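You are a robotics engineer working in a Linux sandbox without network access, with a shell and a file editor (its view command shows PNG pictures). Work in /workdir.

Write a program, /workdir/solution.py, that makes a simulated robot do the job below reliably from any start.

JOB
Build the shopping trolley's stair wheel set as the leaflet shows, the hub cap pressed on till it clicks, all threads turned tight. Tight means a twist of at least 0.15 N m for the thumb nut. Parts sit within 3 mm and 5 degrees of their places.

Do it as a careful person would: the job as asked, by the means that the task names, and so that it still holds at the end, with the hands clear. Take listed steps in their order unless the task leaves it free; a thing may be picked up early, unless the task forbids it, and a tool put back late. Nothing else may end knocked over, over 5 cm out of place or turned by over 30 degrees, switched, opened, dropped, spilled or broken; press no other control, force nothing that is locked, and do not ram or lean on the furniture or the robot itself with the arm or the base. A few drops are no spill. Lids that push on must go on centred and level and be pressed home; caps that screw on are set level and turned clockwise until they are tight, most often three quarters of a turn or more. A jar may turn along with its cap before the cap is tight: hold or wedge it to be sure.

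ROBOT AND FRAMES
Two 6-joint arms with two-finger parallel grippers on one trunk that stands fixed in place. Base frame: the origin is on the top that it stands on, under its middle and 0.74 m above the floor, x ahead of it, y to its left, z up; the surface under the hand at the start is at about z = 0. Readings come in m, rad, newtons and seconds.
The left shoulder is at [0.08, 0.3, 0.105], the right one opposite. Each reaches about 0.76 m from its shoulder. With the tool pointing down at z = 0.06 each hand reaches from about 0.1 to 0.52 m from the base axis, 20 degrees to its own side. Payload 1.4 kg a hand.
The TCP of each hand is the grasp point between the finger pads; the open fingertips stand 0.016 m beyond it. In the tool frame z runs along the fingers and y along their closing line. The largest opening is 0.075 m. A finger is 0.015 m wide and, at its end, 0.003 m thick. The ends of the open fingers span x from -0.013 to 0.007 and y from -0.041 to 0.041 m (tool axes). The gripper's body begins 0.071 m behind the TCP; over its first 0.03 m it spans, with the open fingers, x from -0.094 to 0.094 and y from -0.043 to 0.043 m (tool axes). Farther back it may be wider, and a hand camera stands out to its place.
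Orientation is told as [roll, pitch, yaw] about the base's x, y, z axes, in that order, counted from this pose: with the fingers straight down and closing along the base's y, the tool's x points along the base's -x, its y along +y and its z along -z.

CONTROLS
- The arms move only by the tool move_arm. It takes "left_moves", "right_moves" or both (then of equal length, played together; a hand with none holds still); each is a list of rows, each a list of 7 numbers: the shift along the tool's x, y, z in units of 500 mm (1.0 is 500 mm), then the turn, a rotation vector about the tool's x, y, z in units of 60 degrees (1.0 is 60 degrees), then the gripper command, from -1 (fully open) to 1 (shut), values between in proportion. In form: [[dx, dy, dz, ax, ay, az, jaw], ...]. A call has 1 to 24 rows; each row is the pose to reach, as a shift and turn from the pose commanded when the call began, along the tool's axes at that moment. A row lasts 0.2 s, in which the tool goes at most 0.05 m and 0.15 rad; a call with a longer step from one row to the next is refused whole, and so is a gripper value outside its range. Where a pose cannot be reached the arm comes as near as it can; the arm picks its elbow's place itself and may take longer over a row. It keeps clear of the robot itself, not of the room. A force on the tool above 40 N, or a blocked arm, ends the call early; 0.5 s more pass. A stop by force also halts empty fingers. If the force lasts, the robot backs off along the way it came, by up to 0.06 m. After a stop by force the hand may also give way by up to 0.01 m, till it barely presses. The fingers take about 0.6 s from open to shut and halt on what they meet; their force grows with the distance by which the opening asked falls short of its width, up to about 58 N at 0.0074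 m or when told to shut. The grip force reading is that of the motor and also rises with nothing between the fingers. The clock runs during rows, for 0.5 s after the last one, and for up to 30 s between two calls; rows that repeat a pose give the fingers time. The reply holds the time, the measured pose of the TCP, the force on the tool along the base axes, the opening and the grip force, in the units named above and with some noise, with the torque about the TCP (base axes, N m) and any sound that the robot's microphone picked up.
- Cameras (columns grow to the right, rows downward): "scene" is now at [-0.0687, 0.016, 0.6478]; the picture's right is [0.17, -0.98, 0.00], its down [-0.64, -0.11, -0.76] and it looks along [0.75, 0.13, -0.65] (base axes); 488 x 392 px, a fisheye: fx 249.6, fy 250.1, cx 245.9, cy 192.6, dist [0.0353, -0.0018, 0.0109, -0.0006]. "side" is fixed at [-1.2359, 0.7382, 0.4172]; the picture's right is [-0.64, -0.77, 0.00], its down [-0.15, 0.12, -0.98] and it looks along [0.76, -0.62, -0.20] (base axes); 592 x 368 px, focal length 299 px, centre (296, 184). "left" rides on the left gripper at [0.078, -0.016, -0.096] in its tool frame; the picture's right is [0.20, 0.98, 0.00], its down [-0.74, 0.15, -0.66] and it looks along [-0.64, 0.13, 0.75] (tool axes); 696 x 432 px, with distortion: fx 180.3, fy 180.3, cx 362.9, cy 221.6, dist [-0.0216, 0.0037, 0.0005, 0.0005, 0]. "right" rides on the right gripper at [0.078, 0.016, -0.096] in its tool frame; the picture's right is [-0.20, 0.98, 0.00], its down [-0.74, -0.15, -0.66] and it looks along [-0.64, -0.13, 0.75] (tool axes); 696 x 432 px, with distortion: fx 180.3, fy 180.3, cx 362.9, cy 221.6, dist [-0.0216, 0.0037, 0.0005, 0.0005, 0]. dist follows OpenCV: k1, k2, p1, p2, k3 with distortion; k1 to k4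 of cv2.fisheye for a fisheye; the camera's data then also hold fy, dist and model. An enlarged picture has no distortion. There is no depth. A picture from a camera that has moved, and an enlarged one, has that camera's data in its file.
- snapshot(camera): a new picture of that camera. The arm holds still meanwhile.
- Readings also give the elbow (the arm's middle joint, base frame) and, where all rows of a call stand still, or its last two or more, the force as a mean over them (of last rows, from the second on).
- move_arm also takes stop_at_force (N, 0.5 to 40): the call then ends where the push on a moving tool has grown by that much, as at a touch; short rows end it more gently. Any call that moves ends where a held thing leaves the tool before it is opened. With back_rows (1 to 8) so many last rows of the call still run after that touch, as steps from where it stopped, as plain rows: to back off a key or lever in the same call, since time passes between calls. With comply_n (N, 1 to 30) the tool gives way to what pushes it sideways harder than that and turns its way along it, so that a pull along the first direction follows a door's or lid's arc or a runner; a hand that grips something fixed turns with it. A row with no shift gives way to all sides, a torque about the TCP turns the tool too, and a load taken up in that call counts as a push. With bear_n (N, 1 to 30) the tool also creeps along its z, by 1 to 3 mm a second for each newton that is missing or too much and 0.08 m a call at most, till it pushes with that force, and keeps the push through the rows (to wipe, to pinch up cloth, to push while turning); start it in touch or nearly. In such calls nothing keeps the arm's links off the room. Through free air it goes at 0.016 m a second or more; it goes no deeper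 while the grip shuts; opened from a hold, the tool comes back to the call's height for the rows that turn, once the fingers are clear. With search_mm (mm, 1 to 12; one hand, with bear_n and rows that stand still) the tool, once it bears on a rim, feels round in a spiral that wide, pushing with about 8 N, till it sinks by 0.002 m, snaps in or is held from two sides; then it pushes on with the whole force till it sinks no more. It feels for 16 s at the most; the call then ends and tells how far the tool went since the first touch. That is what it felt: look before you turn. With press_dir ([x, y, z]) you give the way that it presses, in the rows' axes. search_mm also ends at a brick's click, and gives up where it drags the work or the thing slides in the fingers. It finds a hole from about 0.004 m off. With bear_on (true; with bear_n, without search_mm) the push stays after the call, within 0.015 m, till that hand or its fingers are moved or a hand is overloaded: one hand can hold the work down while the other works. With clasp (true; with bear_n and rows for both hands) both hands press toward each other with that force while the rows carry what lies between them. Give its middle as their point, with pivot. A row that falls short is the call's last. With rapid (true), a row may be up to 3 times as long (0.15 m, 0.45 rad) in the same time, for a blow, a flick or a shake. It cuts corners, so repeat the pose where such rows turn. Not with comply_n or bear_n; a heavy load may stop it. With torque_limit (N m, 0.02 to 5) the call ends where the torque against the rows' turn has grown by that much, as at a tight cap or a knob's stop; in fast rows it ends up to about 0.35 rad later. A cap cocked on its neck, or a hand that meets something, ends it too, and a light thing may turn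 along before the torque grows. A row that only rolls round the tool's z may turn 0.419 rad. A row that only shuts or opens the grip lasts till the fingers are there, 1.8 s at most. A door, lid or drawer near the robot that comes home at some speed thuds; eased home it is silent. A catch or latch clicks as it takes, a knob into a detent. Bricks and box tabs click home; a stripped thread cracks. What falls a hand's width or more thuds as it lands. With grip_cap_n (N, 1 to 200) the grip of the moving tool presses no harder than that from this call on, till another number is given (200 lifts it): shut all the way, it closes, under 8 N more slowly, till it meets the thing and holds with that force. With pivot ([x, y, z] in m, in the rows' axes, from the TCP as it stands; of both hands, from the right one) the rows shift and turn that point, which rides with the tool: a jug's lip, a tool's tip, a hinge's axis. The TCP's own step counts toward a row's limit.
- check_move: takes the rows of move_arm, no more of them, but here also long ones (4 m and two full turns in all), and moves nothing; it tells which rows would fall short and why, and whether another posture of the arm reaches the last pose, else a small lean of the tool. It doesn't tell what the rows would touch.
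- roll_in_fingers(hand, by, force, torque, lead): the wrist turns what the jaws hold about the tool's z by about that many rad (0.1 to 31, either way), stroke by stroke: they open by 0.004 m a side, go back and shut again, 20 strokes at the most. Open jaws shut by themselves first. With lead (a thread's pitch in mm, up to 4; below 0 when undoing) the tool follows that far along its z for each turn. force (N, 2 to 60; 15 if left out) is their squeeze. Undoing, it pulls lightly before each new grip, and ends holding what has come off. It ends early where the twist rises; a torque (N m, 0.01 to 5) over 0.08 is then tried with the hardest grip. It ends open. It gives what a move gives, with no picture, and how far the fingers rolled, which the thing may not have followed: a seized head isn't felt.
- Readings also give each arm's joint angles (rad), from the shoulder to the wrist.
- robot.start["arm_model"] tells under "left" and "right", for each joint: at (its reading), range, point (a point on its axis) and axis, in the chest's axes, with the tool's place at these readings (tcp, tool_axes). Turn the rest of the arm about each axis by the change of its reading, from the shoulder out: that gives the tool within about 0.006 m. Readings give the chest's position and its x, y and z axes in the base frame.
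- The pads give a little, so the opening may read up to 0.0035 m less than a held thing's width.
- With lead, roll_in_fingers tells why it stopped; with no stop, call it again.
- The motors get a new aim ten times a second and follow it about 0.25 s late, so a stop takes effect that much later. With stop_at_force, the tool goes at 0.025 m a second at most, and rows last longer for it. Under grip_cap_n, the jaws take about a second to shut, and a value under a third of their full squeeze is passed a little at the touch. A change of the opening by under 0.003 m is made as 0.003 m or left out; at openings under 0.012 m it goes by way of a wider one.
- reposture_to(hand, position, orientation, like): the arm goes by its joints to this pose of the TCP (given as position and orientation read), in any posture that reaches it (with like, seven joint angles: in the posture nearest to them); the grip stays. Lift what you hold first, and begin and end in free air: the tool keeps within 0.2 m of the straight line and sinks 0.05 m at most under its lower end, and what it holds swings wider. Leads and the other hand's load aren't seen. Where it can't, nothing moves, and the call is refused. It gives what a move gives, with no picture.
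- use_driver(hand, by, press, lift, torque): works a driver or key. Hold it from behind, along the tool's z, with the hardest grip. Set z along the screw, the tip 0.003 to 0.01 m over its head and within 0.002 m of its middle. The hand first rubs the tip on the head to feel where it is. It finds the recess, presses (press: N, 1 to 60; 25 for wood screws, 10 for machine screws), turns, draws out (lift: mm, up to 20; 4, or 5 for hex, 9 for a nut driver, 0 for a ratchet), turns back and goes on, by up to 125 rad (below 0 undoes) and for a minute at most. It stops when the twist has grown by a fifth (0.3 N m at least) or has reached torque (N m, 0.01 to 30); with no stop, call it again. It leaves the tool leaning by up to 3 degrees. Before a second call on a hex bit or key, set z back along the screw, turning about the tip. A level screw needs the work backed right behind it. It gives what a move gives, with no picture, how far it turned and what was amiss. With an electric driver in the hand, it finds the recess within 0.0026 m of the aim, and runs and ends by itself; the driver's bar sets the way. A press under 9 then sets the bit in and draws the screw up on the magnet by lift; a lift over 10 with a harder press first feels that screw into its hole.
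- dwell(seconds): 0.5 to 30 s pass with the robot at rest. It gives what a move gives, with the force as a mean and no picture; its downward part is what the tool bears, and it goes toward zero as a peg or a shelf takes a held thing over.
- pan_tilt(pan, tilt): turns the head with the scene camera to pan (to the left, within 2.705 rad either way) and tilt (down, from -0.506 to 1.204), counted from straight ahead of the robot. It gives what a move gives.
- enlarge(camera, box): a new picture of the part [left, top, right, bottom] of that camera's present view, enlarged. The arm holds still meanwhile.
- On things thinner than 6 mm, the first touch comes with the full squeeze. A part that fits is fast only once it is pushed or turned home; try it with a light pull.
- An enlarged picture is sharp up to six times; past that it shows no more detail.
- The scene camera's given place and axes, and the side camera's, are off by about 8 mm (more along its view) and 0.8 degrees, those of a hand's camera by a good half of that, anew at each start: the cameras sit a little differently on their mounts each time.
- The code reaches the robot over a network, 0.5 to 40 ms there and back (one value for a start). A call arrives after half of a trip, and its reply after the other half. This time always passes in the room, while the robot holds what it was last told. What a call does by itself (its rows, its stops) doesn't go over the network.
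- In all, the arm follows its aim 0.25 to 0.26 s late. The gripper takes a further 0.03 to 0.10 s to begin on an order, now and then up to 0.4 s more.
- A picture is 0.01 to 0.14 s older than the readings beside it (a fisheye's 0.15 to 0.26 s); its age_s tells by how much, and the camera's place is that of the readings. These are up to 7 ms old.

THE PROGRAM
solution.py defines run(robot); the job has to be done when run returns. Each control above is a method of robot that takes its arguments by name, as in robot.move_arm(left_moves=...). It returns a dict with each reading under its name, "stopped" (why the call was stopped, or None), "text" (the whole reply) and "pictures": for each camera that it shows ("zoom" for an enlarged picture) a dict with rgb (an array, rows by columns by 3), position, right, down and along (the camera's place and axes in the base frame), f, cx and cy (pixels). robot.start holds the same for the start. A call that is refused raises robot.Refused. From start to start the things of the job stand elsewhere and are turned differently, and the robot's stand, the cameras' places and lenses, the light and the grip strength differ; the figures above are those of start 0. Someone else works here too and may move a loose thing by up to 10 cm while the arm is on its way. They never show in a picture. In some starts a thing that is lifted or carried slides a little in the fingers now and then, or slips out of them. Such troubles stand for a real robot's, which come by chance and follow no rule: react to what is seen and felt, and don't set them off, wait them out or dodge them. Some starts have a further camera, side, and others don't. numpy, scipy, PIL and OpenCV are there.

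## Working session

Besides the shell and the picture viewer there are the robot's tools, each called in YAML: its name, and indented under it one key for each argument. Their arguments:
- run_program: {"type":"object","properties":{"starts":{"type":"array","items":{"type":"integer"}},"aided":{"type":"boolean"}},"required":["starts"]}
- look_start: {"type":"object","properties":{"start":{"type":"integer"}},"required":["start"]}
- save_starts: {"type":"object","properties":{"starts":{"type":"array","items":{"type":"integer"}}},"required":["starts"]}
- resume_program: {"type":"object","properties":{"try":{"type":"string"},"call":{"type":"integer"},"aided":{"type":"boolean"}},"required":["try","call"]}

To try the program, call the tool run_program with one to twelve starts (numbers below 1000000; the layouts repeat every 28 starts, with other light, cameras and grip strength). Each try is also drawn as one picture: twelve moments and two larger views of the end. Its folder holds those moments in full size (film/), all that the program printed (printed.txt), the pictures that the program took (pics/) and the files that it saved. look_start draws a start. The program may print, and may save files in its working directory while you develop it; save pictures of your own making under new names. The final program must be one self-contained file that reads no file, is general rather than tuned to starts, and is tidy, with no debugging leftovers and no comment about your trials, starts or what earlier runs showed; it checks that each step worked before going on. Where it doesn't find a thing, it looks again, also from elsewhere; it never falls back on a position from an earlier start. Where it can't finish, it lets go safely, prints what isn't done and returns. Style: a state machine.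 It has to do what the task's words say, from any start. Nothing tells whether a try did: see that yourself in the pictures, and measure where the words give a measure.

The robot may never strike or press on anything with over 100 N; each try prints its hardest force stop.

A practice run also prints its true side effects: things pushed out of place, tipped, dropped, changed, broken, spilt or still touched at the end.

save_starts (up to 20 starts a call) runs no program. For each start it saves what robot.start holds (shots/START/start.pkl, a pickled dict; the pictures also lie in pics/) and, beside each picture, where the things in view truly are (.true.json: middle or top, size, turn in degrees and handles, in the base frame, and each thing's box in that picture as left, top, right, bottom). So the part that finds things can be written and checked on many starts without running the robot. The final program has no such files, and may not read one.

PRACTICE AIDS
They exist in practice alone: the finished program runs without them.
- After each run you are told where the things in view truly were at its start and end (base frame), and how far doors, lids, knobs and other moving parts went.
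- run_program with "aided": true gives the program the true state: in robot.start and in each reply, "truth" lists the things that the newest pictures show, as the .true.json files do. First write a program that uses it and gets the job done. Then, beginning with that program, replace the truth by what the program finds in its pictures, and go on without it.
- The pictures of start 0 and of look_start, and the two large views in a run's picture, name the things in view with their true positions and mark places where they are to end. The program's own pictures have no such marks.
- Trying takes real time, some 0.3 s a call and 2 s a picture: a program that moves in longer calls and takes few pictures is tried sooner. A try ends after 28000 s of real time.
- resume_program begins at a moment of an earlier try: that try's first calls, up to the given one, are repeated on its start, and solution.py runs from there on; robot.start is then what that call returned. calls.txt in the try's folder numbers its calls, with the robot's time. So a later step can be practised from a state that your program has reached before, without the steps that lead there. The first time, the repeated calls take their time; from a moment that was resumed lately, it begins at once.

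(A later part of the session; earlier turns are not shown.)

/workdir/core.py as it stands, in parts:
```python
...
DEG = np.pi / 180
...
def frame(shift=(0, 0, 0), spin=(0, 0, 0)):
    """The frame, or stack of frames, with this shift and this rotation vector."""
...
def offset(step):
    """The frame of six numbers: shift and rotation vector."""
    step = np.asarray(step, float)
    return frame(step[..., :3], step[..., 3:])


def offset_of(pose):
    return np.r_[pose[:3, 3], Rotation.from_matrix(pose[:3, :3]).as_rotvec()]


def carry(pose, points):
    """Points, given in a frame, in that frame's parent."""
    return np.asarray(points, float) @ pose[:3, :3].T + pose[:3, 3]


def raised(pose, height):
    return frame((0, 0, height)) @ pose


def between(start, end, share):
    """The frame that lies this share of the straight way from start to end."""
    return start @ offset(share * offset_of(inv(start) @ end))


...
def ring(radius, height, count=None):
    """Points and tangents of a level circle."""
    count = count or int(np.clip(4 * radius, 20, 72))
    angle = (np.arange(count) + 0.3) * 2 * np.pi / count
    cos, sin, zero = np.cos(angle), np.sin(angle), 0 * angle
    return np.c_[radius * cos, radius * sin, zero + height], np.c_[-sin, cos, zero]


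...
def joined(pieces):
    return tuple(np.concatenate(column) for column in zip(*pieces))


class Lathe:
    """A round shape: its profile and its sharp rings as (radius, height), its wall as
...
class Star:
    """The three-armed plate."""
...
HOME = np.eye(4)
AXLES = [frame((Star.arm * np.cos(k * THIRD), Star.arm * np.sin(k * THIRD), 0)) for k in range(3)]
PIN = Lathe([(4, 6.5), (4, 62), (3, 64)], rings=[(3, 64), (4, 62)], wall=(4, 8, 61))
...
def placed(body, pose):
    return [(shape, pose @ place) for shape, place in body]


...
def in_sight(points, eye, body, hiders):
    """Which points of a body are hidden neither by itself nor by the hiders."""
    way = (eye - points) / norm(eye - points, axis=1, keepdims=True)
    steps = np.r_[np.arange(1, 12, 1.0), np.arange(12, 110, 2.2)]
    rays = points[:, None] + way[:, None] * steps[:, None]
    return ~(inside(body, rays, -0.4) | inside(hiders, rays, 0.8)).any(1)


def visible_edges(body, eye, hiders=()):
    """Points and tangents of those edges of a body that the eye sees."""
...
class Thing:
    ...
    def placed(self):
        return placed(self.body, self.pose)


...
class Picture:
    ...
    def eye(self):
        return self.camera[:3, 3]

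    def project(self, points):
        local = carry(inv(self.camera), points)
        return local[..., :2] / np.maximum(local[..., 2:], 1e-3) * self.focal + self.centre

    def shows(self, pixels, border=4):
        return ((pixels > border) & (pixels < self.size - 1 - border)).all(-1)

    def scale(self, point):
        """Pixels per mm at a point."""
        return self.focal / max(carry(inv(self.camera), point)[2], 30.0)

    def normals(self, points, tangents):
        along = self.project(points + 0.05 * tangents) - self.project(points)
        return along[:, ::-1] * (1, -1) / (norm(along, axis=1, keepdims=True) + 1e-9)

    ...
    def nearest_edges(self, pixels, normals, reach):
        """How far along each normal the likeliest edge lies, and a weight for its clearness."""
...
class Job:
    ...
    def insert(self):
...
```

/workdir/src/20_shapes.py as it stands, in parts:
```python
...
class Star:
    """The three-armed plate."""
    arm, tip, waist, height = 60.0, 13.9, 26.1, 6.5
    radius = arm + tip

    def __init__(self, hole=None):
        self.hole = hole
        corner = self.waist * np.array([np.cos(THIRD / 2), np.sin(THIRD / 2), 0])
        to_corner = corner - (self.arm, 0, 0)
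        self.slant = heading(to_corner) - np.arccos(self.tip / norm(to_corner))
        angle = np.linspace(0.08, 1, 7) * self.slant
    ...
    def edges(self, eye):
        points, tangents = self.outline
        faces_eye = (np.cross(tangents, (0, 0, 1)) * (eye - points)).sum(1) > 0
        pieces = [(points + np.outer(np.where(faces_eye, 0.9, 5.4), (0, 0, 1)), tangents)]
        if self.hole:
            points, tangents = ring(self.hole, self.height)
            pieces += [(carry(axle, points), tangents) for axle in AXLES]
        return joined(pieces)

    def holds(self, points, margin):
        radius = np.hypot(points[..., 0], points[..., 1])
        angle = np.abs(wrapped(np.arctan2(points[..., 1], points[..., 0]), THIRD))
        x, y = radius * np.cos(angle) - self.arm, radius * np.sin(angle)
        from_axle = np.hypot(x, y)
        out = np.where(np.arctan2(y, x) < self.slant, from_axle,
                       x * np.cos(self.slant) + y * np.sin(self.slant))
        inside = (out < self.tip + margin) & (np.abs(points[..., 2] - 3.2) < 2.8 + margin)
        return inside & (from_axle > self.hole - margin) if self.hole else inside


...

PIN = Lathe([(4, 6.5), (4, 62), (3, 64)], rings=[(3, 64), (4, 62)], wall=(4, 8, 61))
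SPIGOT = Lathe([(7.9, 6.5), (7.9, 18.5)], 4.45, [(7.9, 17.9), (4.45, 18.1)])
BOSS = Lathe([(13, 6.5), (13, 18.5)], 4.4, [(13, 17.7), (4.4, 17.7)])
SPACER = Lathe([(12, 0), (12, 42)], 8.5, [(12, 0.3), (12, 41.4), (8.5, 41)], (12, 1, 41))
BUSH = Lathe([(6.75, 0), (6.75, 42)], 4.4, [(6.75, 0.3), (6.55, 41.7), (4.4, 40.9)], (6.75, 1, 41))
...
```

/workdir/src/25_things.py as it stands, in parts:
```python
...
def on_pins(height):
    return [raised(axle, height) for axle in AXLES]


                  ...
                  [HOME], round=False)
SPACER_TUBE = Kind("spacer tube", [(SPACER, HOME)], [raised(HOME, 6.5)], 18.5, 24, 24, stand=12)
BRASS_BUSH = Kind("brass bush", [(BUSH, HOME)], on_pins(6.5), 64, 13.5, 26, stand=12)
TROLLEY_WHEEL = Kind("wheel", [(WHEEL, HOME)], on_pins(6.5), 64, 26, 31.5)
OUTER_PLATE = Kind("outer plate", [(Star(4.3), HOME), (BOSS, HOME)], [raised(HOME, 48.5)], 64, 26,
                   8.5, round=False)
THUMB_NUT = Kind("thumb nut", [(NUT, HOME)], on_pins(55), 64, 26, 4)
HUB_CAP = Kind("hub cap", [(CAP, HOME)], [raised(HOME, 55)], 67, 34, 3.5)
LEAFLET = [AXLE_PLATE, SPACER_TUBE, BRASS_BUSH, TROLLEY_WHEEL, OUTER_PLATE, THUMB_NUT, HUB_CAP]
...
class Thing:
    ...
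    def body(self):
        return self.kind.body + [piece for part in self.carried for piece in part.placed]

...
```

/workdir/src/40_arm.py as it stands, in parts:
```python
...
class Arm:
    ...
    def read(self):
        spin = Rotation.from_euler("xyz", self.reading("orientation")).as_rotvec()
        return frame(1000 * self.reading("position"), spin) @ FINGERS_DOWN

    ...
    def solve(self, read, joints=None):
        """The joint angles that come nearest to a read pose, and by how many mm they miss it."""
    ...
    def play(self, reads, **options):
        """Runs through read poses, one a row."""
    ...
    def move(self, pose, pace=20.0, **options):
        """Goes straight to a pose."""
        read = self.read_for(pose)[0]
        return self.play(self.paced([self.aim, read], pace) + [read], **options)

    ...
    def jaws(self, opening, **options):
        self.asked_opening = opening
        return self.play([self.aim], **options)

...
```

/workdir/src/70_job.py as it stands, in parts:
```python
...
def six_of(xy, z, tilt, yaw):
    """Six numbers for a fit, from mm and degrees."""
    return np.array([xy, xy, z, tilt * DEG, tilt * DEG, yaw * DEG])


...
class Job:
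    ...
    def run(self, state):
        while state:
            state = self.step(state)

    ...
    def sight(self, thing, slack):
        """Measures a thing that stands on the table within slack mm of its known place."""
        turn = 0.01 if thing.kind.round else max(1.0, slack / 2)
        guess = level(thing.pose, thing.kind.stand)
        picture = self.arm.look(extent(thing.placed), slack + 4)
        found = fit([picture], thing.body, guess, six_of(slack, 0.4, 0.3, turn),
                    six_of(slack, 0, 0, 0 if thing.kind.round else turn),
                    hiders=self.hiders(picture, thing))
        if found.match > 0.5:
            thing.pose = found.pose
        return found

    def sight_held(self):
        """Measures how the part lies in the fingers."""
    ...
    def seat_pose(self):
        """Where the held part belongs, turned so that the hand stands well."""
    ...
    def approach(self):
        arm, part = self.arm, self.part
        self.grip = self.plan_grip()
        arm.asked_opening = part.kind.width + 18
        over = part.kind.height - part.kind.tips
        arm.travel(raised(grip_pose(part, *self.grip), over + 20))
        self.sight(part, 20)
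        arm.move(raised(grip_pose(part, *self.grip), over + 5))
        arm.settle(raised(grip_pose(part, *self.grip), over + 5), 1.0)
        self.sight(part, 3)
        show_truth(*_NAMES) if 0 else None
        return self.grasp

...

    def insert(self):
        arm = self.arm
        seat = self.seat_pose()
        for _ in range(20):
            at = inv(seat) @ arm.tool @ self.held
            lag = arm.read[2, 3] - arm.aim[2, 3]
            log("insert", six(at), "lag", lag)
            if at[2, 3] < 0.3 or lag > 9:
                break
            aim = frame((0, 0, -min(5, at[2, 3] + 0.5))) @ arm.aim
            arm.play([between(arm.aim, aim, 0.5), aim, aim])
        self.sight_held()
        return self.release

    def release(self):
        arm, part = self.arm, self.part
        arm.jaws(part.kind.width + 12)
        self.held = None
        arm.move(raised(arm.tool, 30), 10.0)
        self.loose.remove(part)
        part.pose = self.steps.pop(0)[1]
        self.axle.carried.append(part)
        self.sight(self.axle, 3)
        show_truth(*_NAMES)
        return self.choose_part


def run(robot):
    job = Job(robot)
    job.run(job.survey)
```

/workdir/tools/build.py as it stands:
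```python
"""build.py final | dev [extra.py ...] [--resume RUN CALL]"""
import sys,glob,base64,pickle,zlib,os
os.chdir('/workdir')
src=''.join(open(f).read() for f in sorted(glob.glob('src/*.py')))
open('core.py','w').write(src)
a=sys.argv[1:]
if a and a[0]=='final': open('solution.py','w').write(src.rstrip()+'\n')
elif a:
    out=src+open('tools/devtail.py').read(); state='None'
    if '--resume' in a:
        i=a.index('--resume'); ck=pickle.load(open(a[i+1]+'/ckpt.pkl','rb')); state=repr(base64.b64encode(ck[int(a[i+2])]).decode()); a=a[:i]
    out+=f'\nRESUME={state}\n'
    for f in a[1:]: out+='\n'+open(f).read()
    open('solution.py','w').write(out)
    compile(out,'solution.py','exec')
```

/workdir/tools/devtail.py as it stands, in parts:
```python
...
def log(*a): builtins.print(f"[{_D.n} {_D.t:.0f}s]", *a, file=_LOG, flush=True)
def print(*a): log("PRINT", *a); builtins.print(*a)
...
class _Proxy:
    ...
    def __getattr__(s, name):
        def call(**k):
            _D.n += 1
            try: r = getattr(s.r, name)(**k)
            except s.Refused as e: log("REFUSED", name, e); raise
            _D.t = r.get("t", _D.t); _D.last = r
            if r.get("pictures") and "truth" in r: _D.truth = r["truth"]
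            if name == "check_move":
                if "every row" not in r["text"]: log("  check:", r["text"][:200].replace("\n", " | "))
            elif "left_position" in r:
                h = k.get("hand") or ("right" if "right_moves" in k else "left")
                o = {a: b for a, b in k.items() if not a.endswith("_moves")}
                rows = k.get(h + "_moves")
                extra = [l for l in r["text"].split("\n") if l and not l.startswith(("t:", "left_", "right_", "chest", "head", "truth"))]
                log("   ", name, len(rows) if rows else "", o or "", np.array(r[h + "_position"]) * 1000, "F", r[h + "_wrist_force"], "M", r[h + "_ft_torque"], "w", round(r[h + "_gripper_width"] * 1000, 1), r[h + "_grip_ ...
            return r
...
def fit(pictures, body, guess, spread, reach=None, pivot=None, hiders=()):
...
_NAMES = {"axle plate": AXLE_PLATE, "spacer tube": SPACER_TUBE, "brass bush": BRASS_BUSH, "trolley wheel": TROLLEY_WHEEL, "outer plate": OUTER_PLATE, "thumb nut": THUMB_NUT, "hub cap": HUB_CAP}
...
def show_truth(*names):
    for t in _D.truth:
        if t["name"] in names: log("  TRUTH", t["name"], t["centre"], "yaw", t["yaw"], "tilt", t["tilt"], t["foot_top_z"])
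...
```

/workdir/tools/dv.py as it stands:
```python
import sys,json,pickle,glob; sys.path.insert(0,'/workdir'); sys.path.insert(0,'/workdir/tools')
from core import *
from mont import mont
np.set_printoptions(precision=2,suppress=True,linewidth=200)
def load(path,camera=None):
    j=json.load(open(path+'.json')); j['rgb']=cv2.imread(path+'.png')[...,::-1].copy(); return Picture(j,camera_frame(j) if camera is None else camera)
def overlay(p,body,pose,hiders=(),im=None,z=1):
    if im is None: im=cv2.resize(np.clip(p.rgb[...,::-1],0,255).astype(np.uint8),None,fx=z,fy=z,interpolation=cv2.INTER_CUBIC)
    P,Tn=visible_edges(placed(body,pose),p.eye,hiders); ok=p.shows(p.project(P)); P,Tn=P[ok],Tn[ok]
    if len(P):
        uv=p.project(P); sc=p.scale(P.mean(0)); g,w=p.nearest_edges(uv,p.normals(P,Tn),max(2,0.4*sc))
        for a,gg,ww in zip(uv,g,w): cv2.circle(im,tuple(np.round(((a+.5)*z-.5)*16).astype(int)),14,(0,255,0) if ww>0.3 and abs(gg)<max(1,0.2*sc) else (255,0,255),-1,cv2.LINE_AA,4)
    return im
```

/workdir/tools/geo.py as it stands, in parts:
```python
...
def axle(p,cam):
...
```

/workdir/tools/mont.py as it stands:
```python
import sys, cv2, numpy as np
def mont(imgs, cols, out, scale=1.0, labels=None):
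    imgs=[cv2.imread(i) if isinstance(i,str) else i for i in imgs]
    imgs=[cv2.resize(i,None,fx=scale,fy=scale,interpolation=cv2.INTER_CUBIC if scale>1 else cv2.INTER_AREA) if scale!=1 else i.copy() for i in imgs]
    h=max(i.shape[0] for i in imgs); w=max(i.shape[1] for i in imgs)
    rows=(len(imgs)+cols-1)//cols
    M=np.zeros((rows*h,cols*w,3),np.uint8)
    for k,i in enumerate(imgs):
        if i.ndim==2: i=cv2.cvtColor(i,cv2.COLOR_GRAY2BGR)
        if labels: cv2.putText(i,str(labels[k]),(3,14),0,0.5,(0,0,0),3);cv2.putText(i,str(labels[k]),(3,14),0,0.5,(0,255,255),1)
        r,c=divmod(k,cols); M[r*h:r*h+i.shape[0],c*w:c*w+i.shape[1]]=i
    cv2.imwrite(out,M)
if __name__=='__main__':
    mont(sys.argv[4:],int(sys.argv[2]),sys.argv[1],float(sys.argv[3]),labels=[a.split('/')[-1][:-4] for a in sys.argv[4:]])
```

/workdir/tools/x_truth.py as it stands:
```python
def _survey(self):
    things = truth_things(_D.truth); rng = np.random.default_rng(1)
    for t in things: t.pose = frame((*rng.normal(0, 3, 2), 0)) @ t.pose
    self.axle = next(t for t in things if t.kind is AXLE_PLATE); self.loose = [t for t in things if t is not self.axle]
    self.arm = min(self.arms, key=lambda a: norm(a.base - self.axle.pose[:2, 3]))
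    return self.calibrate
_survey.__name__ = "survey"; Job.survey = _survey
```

View /workdir/view/a.png

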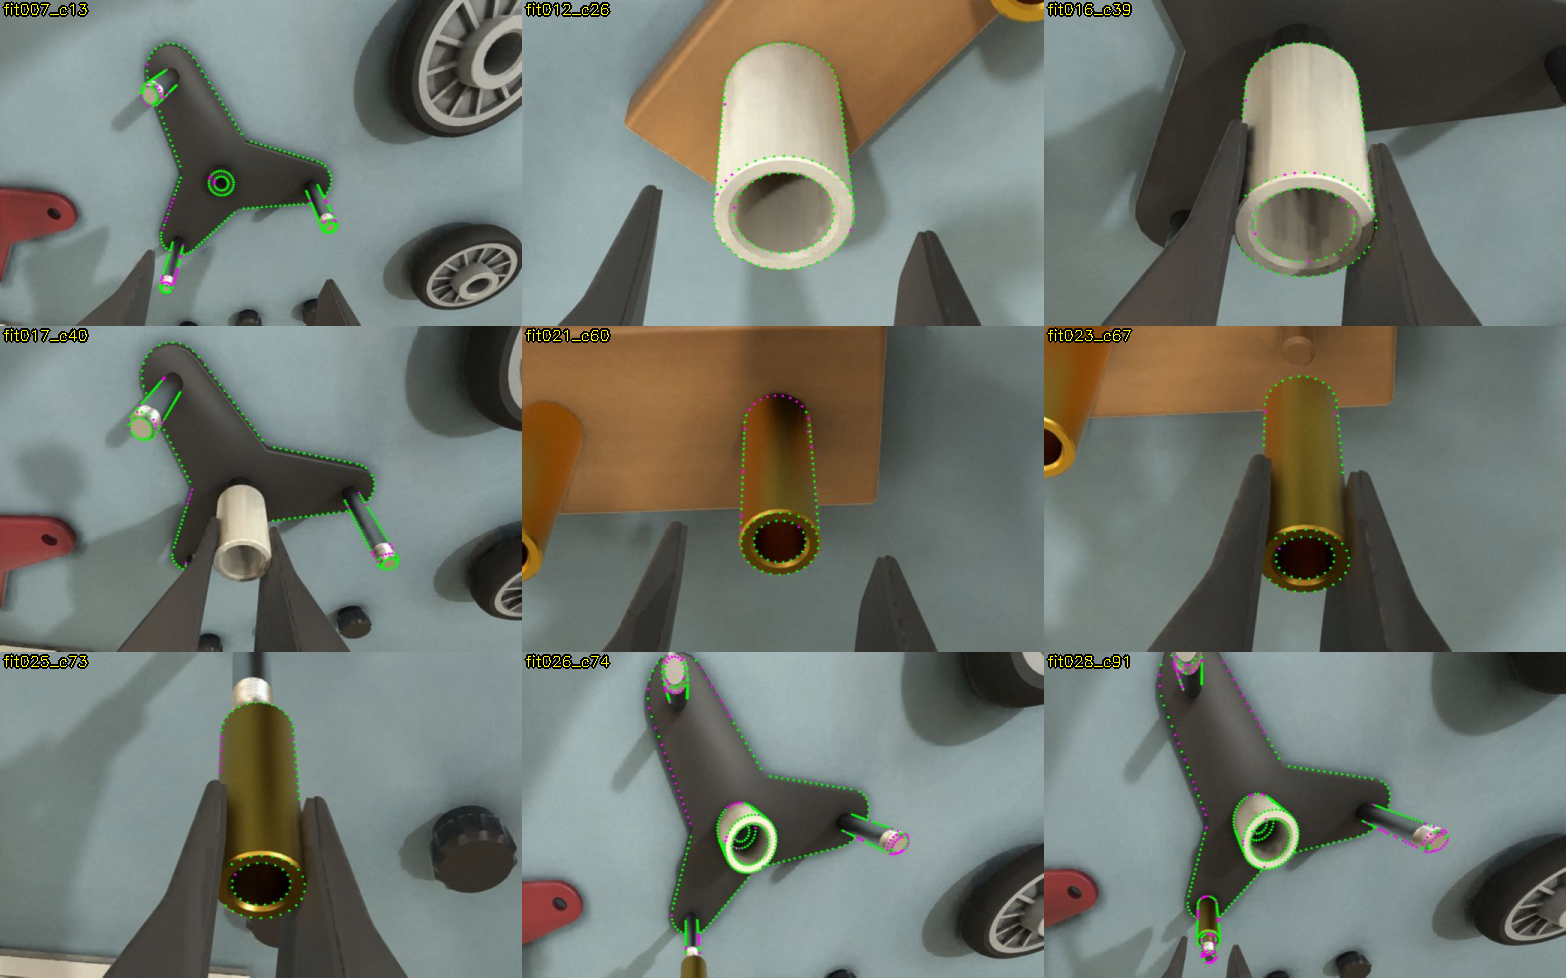

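```bash
cd /workdir && cat >> tools/dv.py <<'E'
import io,zlib,core
def loadbin(path):
    class U(pickle.Unpickler):
        def persistent_load(s,k): return None if k=='@robot' else getattr(core,k)
    return U(io.BytesIO(zlib.decompress(open(path,'rb').read()))).load()
def fits(run):
    F=loadbin(run+'/fits.bin'); names=sorted(glob.glob(run+'/pics/*_zoom.png'))
    for f in F: f['path']=f"{run}/pics/{f['call']:03d}_zoom"
    return {f['k']:f for f in F}
def six(p): return offset_of(p)*[1,1,1,1/DEG,1/DEG,1/DEG]
E
python3 - <<'E'
import sys; sys.path.insert(0,'/workdir/tools')
from dv import *
F=fits('runs/010_start0'); ims=[]
for k in (17,15,24,26,28,8):
    f=F[k]; p=load(f['path'],f['camera'])
    for a in AXLES:
        c=carry(f['pose']@a,(0,0,58)); uv=p.project(c)
        if not p.shows(uv): continue
        h=12*p.scale(c); z=150/h
        M=np.array([[z,0,150-z*uv[0]],[0,z,150-z*uv[1]]]); im=cv2.warpAffine(cv2.imread(f['path']+'.png'),M,(300,300),flags=cv2.INTER_CUBIC)
        P,T=visible_edges([(PIN,f['pose']@a)],p.eye)
        for q in p.project(P): cv2.circle(im,tuple(np.round(M@[*q,1]).astype(int)),1,(0,255,0),-1)
        ims.append(im)
mont(ims[:15],5,'view/a.png')
E
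```

```text
Traceback (most recent call last):
  File "<stdin>", line 5, in <module>
  File "/workdir/tools/dv.py", line 6, in load
    j=json.load(open(path+'.json')); j['rgb']=cv2.imread(path+'.png')[...,::-1].copy(); return Picture(j,camera_frame(j) if camera is None else camera)
                ~~~~^^^^^^^^^^^^^^
FileNotFoundError: [Errno 2] No such file or directory: 'runs/010_start0/pics/040_zoom.json'
```

View /workdir/view/a.png

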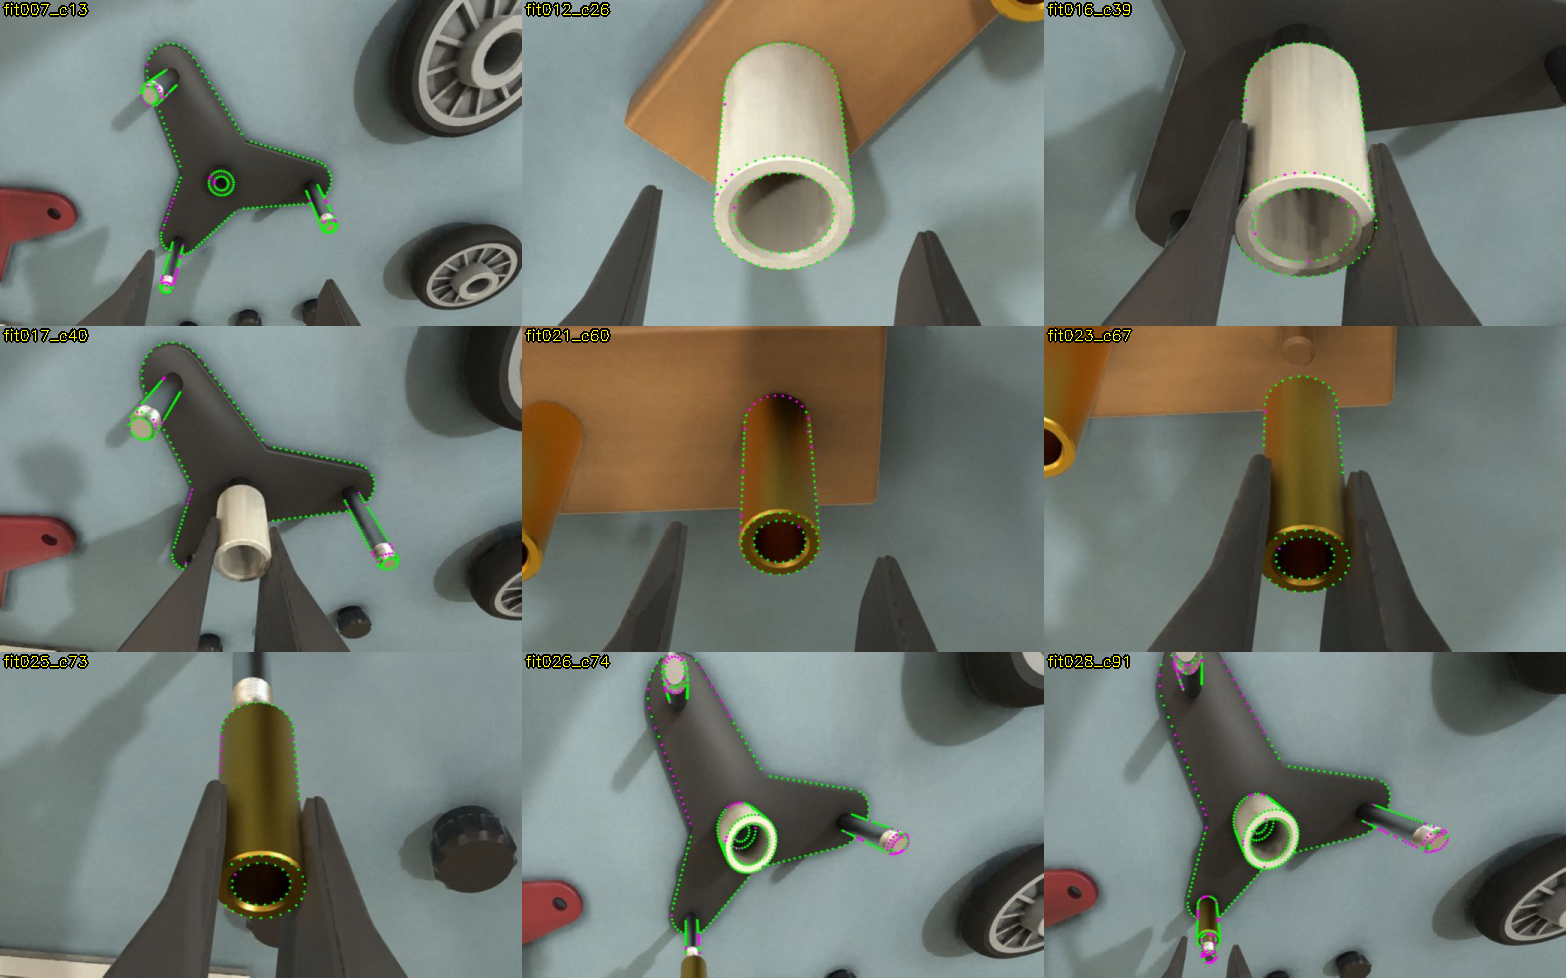

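```bash
cd /workdir && ls runs/010_start0/pics | grep png | tr '\n' ' '; sed -n '1,5p;20,23p;$p' runs/010_start0/calls.txt
```

```text
000_left.png 000_right.png 000_scene.png 000_side.png 002_zoom.png 003_zoom.png 006_zoom.png 009_zoom.png 011_zoom.png 014_zoom.png 016_zoom.png 019_zoom.png 023_zoom.png 026_zoom.png 030_zoom.png 033_zoom.png 039_zoom.png 041_zoom.png 044_zoom.png 048_zoom.png 049_zoom.png 061_zoom.png 064_zoom.png 069_zoom.png 073_zoom.png 079_zoom.png 081_zoom.png 084_zoom.png 088_zoom.png 089_zoom.png 106_zoom.png 109_zoom.png 1 2.4 s move_arm
2 2.4 s enlarge
3 2.7 s enlarge
4 6.1 s move_arm
5 6.1 s enlarge
20 36.8 s enlarge
21 37.4 s check_move
22 42.2 s move_arm
23 42.2 s enlarge
91 111.2 s enlarge
```

```bash
cd /workdir && python3 - <<'E'
p='tools/dv.py'; s=open(p).read()
s=s.replace('''names=sorted(glob.glob(run+'/pics/*_zoom.png'))
    for f in F: f['path']=f"{run}/pics/{f['call']:03d}_zoom"''','''m=zooms(run)
    for f in F: f['path']=m.get(f['call'])''')
s+='''def zooms(run):
    names=sorted(glob.glob(run+'/pics/*_zoom.png'),key=lambda n:int(n.split('/')[-1].split('_')[0]))
    calls=[int(l.split()[0]) for l in open(run+'/calls.txt') if 'enlarge' in l]
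    return {c:n[:-4] for c,n in zip(calls[::-1],names[::-1])}
'''
open(p,'w').write(s)
E
cat > /tmp/t12.py <<'E'
import sys; sys.path.insert(0,'/workdir/tools')
from dv import *
F=fits('runs/010_start0'); ims=[]
for k in (17,15,24,26,28,8):
    f=F[k]; p=load(f['path'],f['camera'])
    for a in AXLES:
        c=carry(f['pose']@a,(0,0,58)); uv=p.project(c)
        if not p.shows(uv): continue
        h=12*p.scale(c); z=150/h
        M=np.array([[z,0,150-z*uv[0]],[0,z,150-z*uv[1]]]); im=cv2.warpAffine(cv2.imread(f['path']+'.png'),M,(300,300),flags=cv2.INTER_CUBIC)
        P,T=visible_edges([(PIN,f['pose']@a)],p.eye)
        for q in p.project(P): cv2.circle(im,tuple(np.round(M@[*q,1]).astype(int)),1,(0,255,0),-1)
        ims.append(im)
mont(ims[:15],5,'view/a.png')
E
python3 /tmp/t12.py
```

```text
(no output)
```

View /workdir/view/a.png

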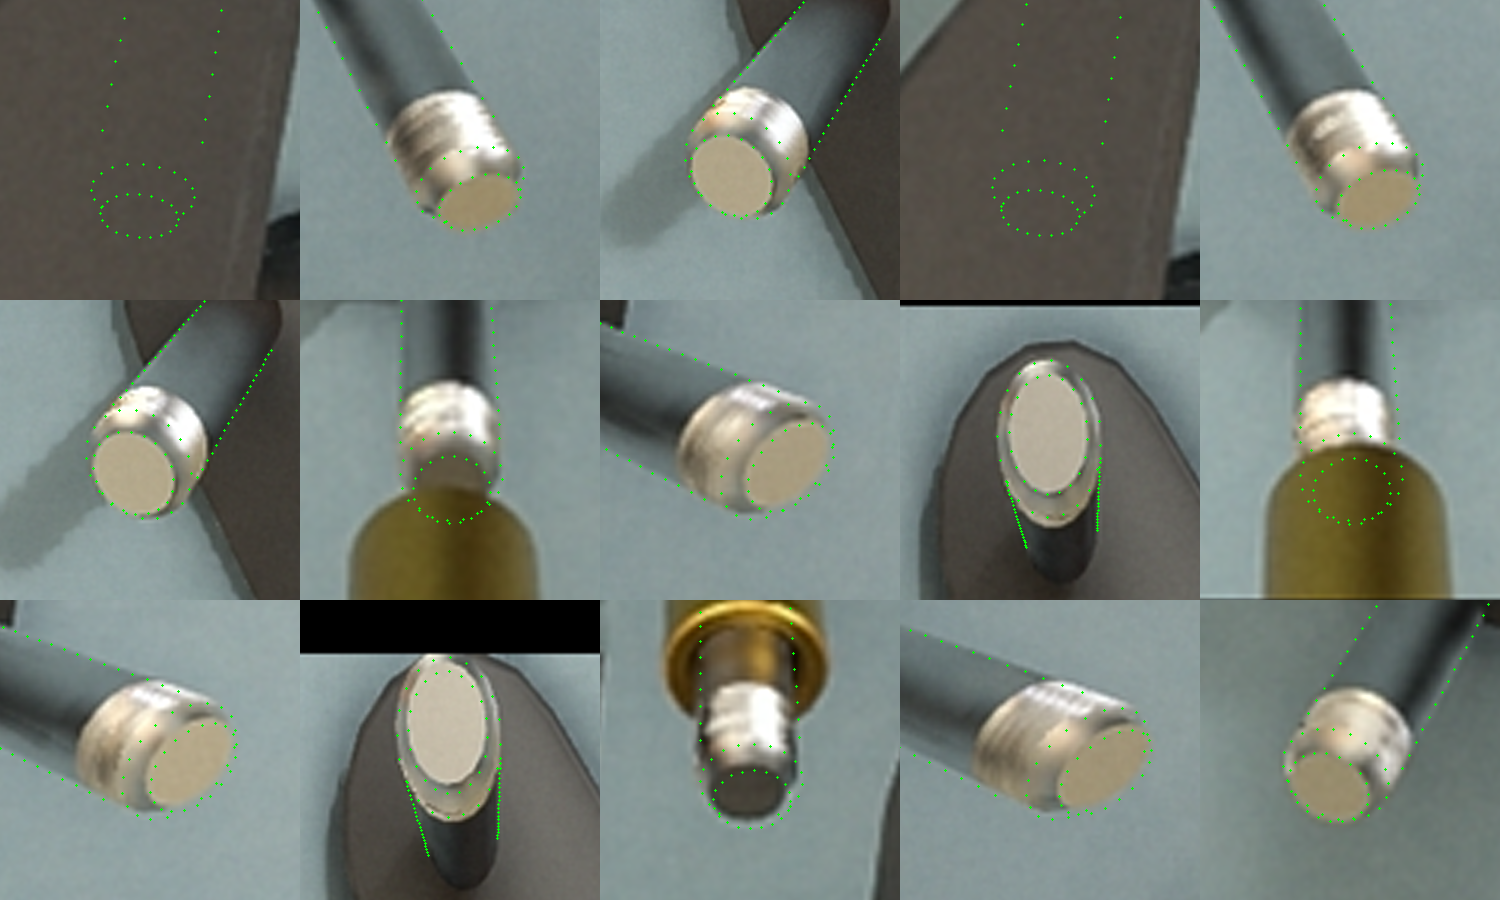

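```bash
cd /workdir && cat > tools/tune.py <<'E'
"""generic geometry refinement: views=[(picture,pose,hiders,spread,pivot)], make(params)->body"""
from dv import *
def raw_edges(body,eye):
    pcs=[];lab=[]
    for i,(sh,pl) in enumerate(body):
        P,T=sh.edges(carry(inv(pl),eye)); pcs.append((carry(pl,P),T@pl[:3,:3].T))
    return joined(pcs)
def tune(views,make,x0,sd,iters=5,names=None):
    x=np.array(x0,float); n=len(x); poses=[v[1] for v in views]
    for it in range(iters):
        H=np.diag(1/np.square(sd)); g=H@(np.array(x0)-x); keep=[]; ms=[]
        for (p,pose0,hid,spread),pose in zip(views,poses):
            B=placed(make(x),pose); P,T=raw_edges(B,p.eye); ok=in_sight(P,p.eye,B,hid)&p.shows(p.project(P))
            if ok.sum()<10: keep.append(None); continue
            P,T=P[ok],T[ok]; uv=p.project(P); N=p.normals(P,T); sc=p.scale(P.mean(0)); reach=max(2,(0.8 if it<2 else 0.5)*sc)
            gap,w=p.nearest_edges(uv,N,reach); w=w/(1+(gap/max(.5,reach/4))**2)/(1+(0.25*sc)**2); ms.append(((abs(gap)<max(1,.2*sc))&(w>0)).mean())
            J=[]
            for k in range(n):
                y=x.copy(); y[k]+=1e-3; Q=raw_edges(placed(make(y),pose),p.eye)[0]
                J.append(((p.project(Q[ok])-uv)*N).sum(1)/1e-3 if len(Q)==len(ok) else 0*gap)
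            K=[((p.project(carry(pose@offset(1e-4*e)@inv(pose),P))-uv)*N).sum(1)/1e-4 for e in np.eye(6)]
            J=np.array(J).T;K=np.array(K).T; pr=np.diag(1/np.square(spread))
            C=inv(K.T@(K*w[:,None])+pr); b=K.T@(w*gap)-pr@offset_of(inv(pose0)@pose); E=J.T@(K*w[:,None])
            H+=J.T@(J*w[:,None])-E@C@E.T; g+=J.T@(w*gap)-E@C@b; keep.append((C,b,E))
        d=np.linalg.solve(H,g); x+=d
        poses=[pose if k is None else pose@offset(k[0]@(k[1]-k[2].T@d)) for pose,k in zip(poses,keep)]
        print(it,'match %.3f'%np.mean(ms),x)
    print('sd',np.sqrt(np.diag(inv(H))))
    return x,poses
class Star2(Star):
    def __init__(s,hole,tip,waist,lo,hi,holez=6.5):
        s.tip,s.waist,s.lo,s.hi,s.holez=tip,waist,lo,hi,holez; Star.__init__(s,hole)
    def edges(self,eye):
        points,tangents=self.outline
        faces_eye=(np.cross(tangents,(0,0,1))*(eye-points)).sum(1)>0
        pieces=[(points+np.outer(np.where(faces_eye,self.lo,self.hi),(0,0,1)),tangents)]
        if self.hole:
            points,tangents=ring(self.hole,self.holez,20); pieces+=[(carry(a,points),tangents) for a in AXLES]
        return joined(pieces)
E
cat > /tmp/t13.py <<'E'
import sys; sys.path.insert(0,'/workdir/tools')
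from tune import *
res=pickle.load(open('/tmp/fits2.pkl','rb')); V=[];VR=[]
S=np.array([5,5,5,.05,.05,.05])
for st in res:
  for (f,isA,M,q,rd,W) in res[st][2]:
    p=load(f); (V if isA else VR).append((p,p.camera@M,[],S))
F=fits('runs/010_start0')
for k in (7,8,9,10,15,17): f=F[k]; V.append((load(f['path'],f['camera']),f['pose'],f['hiders'],S))
def make(x):
    pin=Lathe([(4,6.5),(4,62),(3,64)],rings=[(x[4],x[5]),(x[6],x[7])],wall=(x[8],8,61))
    return [(Star2(None,*x[:4]),HOME),(Lathe([(7.9,6.5),(7.9,18.5)],4.45,[(x[9],x[10]),(x[11],x[12])]),HOME)]+[(pin,a) for a in AXLES]
print(len(V),len(VR))
x,P=tune(V,make,[13.9,26.1,.9,5.4,3,64,4,56,4,7.9,17.9,4.45,18.1],[1,1,1,1,1,.02,1,2,1,1,1,1,1],6)
mont([overlay(v[0],make(x),p,v[2]) for v,p in list(zip(V,P))[::9]],3,'view/a.png',0.75)
def make(x): return [(Star2(x[4],*x[:4],x[5]),HOME),(Lathe([(13,6.5),(13,18.5)],4.4,[(x[6],x[7]),(x[8],x[9])]),HOME)]
x,P=tune(VR,make,[13.9,26.1,x[2],5.4,4.3,6.5,13,17.7,4.4,17.7],[1,1,.02,1,1,1,1,1,1,1],4)
E
python3 /tmp/t13.py
```

```text
51 45
0 match 0.775 [13.85 26.08  0.86  5.79  2.94 64.    4.02 55.88  3.98  7.9  18.03  4.58 18.21]
1 match 0.803 [13.83 26.07  0.93  6.02  2.91 64.    4.04 55.79  3.96  7.9  18.14  4.62 18.38]
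2 match 0.811 [13.83 26.06  0.98  6.13  2.9  64.    4.04 55.74  3.96  7.91 18.2   4.63 18.47]
3 match 0.812 [13.82 26.05  1.    6.18  2.9  64.    4.05 55.71  3.96  7.91 18.23  4.63 18.51]
4 match 0.812 [13.82 26.05  1.01  6.2   2.9  64.    4.05 55.7   3.95  7.91 18.24  4.64 18.52]
5 match 0.813 [13.82 26.05  1.    6.21  2.9  64.    4.05 55.69  3.95  7.91 18.24  4.64 18.53]
sd [0.03 0.03 0.15 0.11 0.01 0.02 0.02 0.07 0.01 0.02 0.1  0.02 0.11]
0 match 0.986 [13.89 26.07  1.    5.51  4.37  6.47 13.03 17.6   4.53 17.74]
1 match 0.989 [13.89 26.06  1.    5.6   4.38  6.51 13.04 17.62  4.55 17.83]
2 match 0.989 [13.89 26.06  1.    5.62  4.39  6.52 13.05 17.63  4.56 17.86]
3 match 0.989 [13.88 26.06  1.    5.63  4.39  6.53 13.05 17.64  4.56 17.86]
sd [0.03 0.03 0.02 0.21 0.01 0.17 0.02 0.16 0.02 0.18]
```

View /workdir/view/a.png

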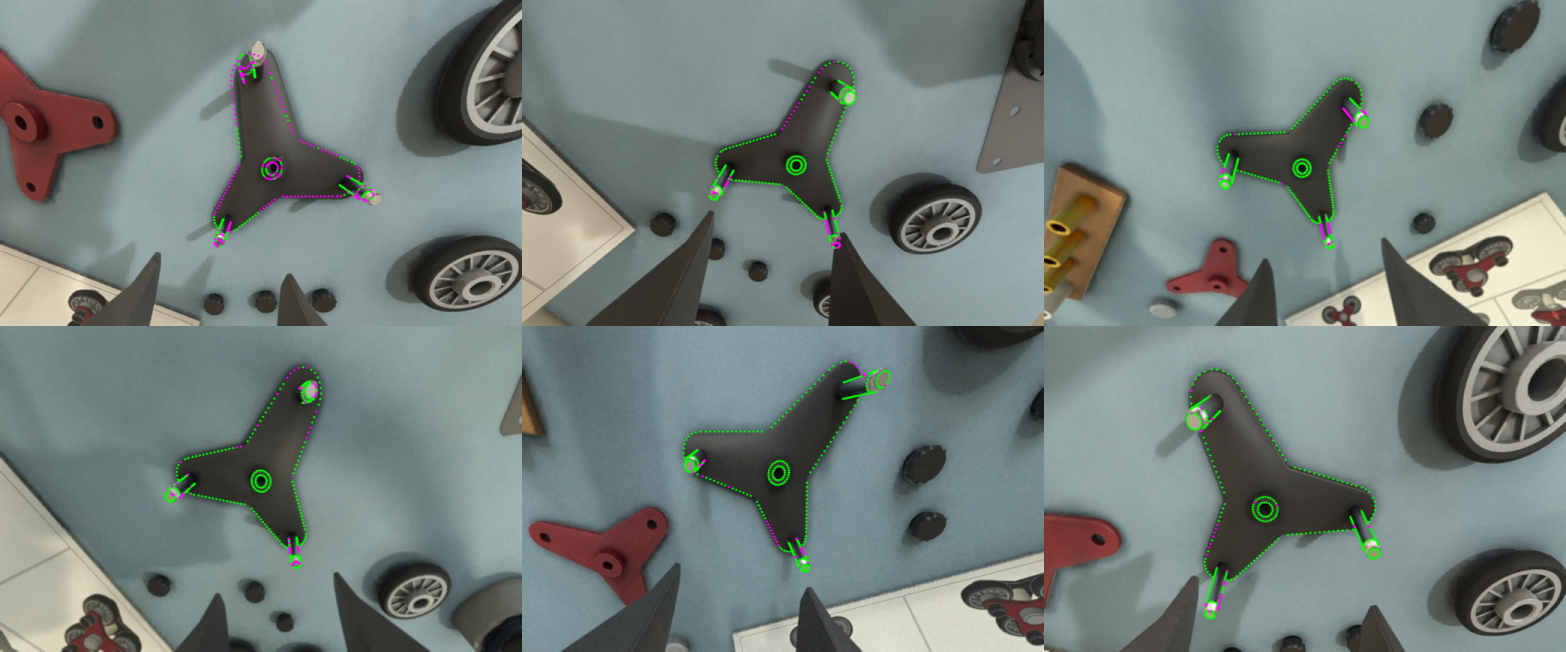

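```bash
cd /workdir && python3 - <<'E'
p='src/20_shapes.py'; s=open(p).read()
s=s.replace("60.0, 13.9, 26.1, 6.5","60.0, 13.85, 26.05, 7.0").replace("np.where(faces_eye, 0.9, 5.4)","np.where(faces_eye, 1.0, 6.0)")
s=s.replace("ring(self.hole, self.height)","ring(self.hole, self.height - 0.3)")
s=s.replace("np.abs(points[..., 2] - 3.2) < 2.8 + margin","np.abs(points[..., 2] - 3.5) < 2.9 + margin")
a=s.index("PIN = Lathe"); b=s.index("SPACER = Lathe")
s=s[:a]+'''PIN = Lathe([(4, 7), (4, 62), (2.9, 64)], rings=[(2.9, 64), (4.05, 55.7)], wall=(3.95, 9, 62))
SPIGOT = Lathe([(7.9, 7), (7.9, 18.6)], 4.6, [(7.9, 18.2), (4.6, 18.5)])
BOSS = Lathe([(13, 7), (13, 18.4)], 4.5, [(13.05, 17.9), (4.55, 18.1)])
'''+s[b:]
open(p,'w').write(s)
p='src/25_things.py'; s=open(p).read()
s=s.replace("raised(HOME, 6.5)], 18.5","raised(HOME, 7)], 19").replace("on_pins(6.5)","on_pins(7)").replace("Star(4.3)","Star(4.4)").replace("48.5)]","49)]").replace("on_pins(55)","on_pins(56)").replace("raised(HOME, 55)], 67","raised(HOME, 56)], 68").replace("8.5, round=False","9, round=False")
open(p,'w').write(s)
p='src/70_job.py'; s=open(p).read()
a=s.index("    def insert(self):"); b=s.index("def run(robot)")
s=s[:a]+'''    def insert(self):
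        arm, kind = self.arm, self.part.kind
        seat = self.seat_pose()
        rise = kind.entry - self.steps[0][1][2, 3]
        for _ in range(30):
            at = inv(seat) @ arm.tool @ self.held
            lag = arm.read[2, 3] - arm.aim[2, 3]
            log("insert", six(at), "lag", lag)
            if at[2, 3] < -0.5 or lag > 8:
                break
            step = 4 if at[2, 3] > rise - 5 or at[2, 3] < 12 else 10
            aim = frame((0, 0, -step)) @ arm.aim
            arm.play([between(arm.aim, aim, 0.5), aim, aim])
        self.sight_held()
        return {THUMB_NUT: self.screw, HUB_CAP: self.press}.get(kind, self.release)

    def screw(self):
        return None

    def press(self):
        return None

    def release(self):
        arm, part = self.arm, self.part
        aim = frame((0, 0, max(0, arm.read[2, 3] - arm.aim[2, 3]))) @ arm.aim
        arm.play([aim, aim])
        arm.jaws(part.kind.width + 12)
        self.held = None
        arm.move(raised(arm.tool, 40), 10.0)
        self.loose.remove(part)
        part.pose = self.steps.pop(0)[1]
        self.axle.carried.append(part)
        self.sight(self.axle, 3)
        show_truth(next(n for n, k in _NAMES.items() if k is part.kind), "axle plate")
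        return self.choose_part


'''+s[b:]
s=s.replace("        show_truth(*_NAMES) if 0 else None\n","")
s=s.replace('''        if found.match > 0.5:
            thing.pose = found.pose
        return found

    def sight_held''','''        if found.match > 0.4:
            thing.pose = found.pose
            if thing.carried:
                thing.pose = fit([picture], thing.kind.body, thing.pose, six_of(0.7, 0.4, 0.3, 0.5),
                                 hiders=self.hiders(picture, thing)
                                 + placed(thing.body[len(thing.kind.body):], thing.pose)).pose
        return found

    def sight_held''')
open(p,'w').write(s)
p='tools/devtail.py'; s=open(p).read()
s=s.replace('if l and not l.startswith(','if l and "joints allow" not in l and not l.startswith(')
open(p,'w').write(s)
E
cat > /tmp/x1.py <<'E'
_cp = Job.choose_part
def choose_part(self):
    r = _cp(self)
    if r and self.part.kind is OUTER_PLATE: self.part.pose = frame((373-15+7, 196, 0))
    return r
Job.choose_part = choose_part
E
python3 tools/build.py dev tools/x_truth.py /tmp/x1.py --resume runs/010_start0 91
```

```text
(no output)
```

resume_program:
  try: "010_start0"
  call: 91
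  aided: true

```text
start 0: the program ran to its end; ended at 398 s after 303 calls; force stops 0; side effects: stair nut0 is still touched; picture: runs/011_start0/film.png
truly, at the start (base frame, m): axle plate middle [0.265, 0.342, 0.032], turned -99.0 degrees; spacer tube middle [0.121, 0.052, 0.033], turned 166.0 degrees; brass bush middle [0.157, 0.197, 0.033], turned 166.0 degrees; trolley wheel middle [0.134, 0.43, 0.02], turned 164.0 degrees; brass bush middle [0.145, 0.151, 0.033], turned 166.0 degrees; trolley wheel middle [0.229, 0.543, 0.02], turned 179.0 degrees; brass bush middle [0.134, 0.104, 0.033], turned 166.0 degrees; trolley wheel middle [0.454, 0.572, 0.02], turned -164.0 degrees; outer plate middle [0.349, 0.152, 0.01], turned -88.0 degrees; thumb nut middle [0.409, 0.379, 0.009], turned -166.0 degrees; thumb nut middle [0.368, 0.426, 0.009], turned -178.0 degrees; thumb nut middle [0.328, 0.475, 0.009], turned 157.0 degrees; hub cap middle [0.335, 0.037, 0.008], turned -156.0 degrees; centre post middle [0.42, -0.305, 0.04], turned 180.0 degrees; flan mould middle [0.35, -0.26, 0.025], turned 180.0 degrees; carrying knob middle [0.43, -0.22, 0.011], turned -180.0 degrees
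truly, at the end (base frame, m): axle plate middle [0.255, 0.328, 0.032], turned -122.0 degrees; spacer tube middle [0.243, 0.336, 0.028], turned -121.0 degrees; brass bush middle [0.293, 0.305, 0.028], turned -179.0 degrees; trolley wheel middle [0.294, 0.306, 0.048], turned 73.0 degrees; trolley wheel middle [0.243, 0.396, 0.027], turned 133.0 degrees; trolley wheel middle [0.204, 0.224, 0.022], turned -100.0 degrees; outer plate middle [0.212, 0.354, 0.04], turned -54.0 degrees; thumb nut middle [0.311, 0.337, 0.063], turned -174.0 degrees; thumb nut middle [0.368, 0.426, 0.009], turned -178.0 degrees; thumb nut middle [0.328, 0.475, 0.009], turned 157.0 degrees; hub cap middle [0.335, 0.037, 0.008], turned -156.0 degrees; centre post middle [0.42, -0.305, 0.04], turned 180.0 degrees; flan mould middle [0.35, -0.26, 0.025], turned 180.0 degrees; carrying knob middle [0.43, -0.22, 0.011], turned -180.0 degrees; flan mould middle [0.35, -0.17, 0.025], turned 180.0 degrees; flan mould middle [0.26, -0.26, 0.025], turned 180.0 degrees
```

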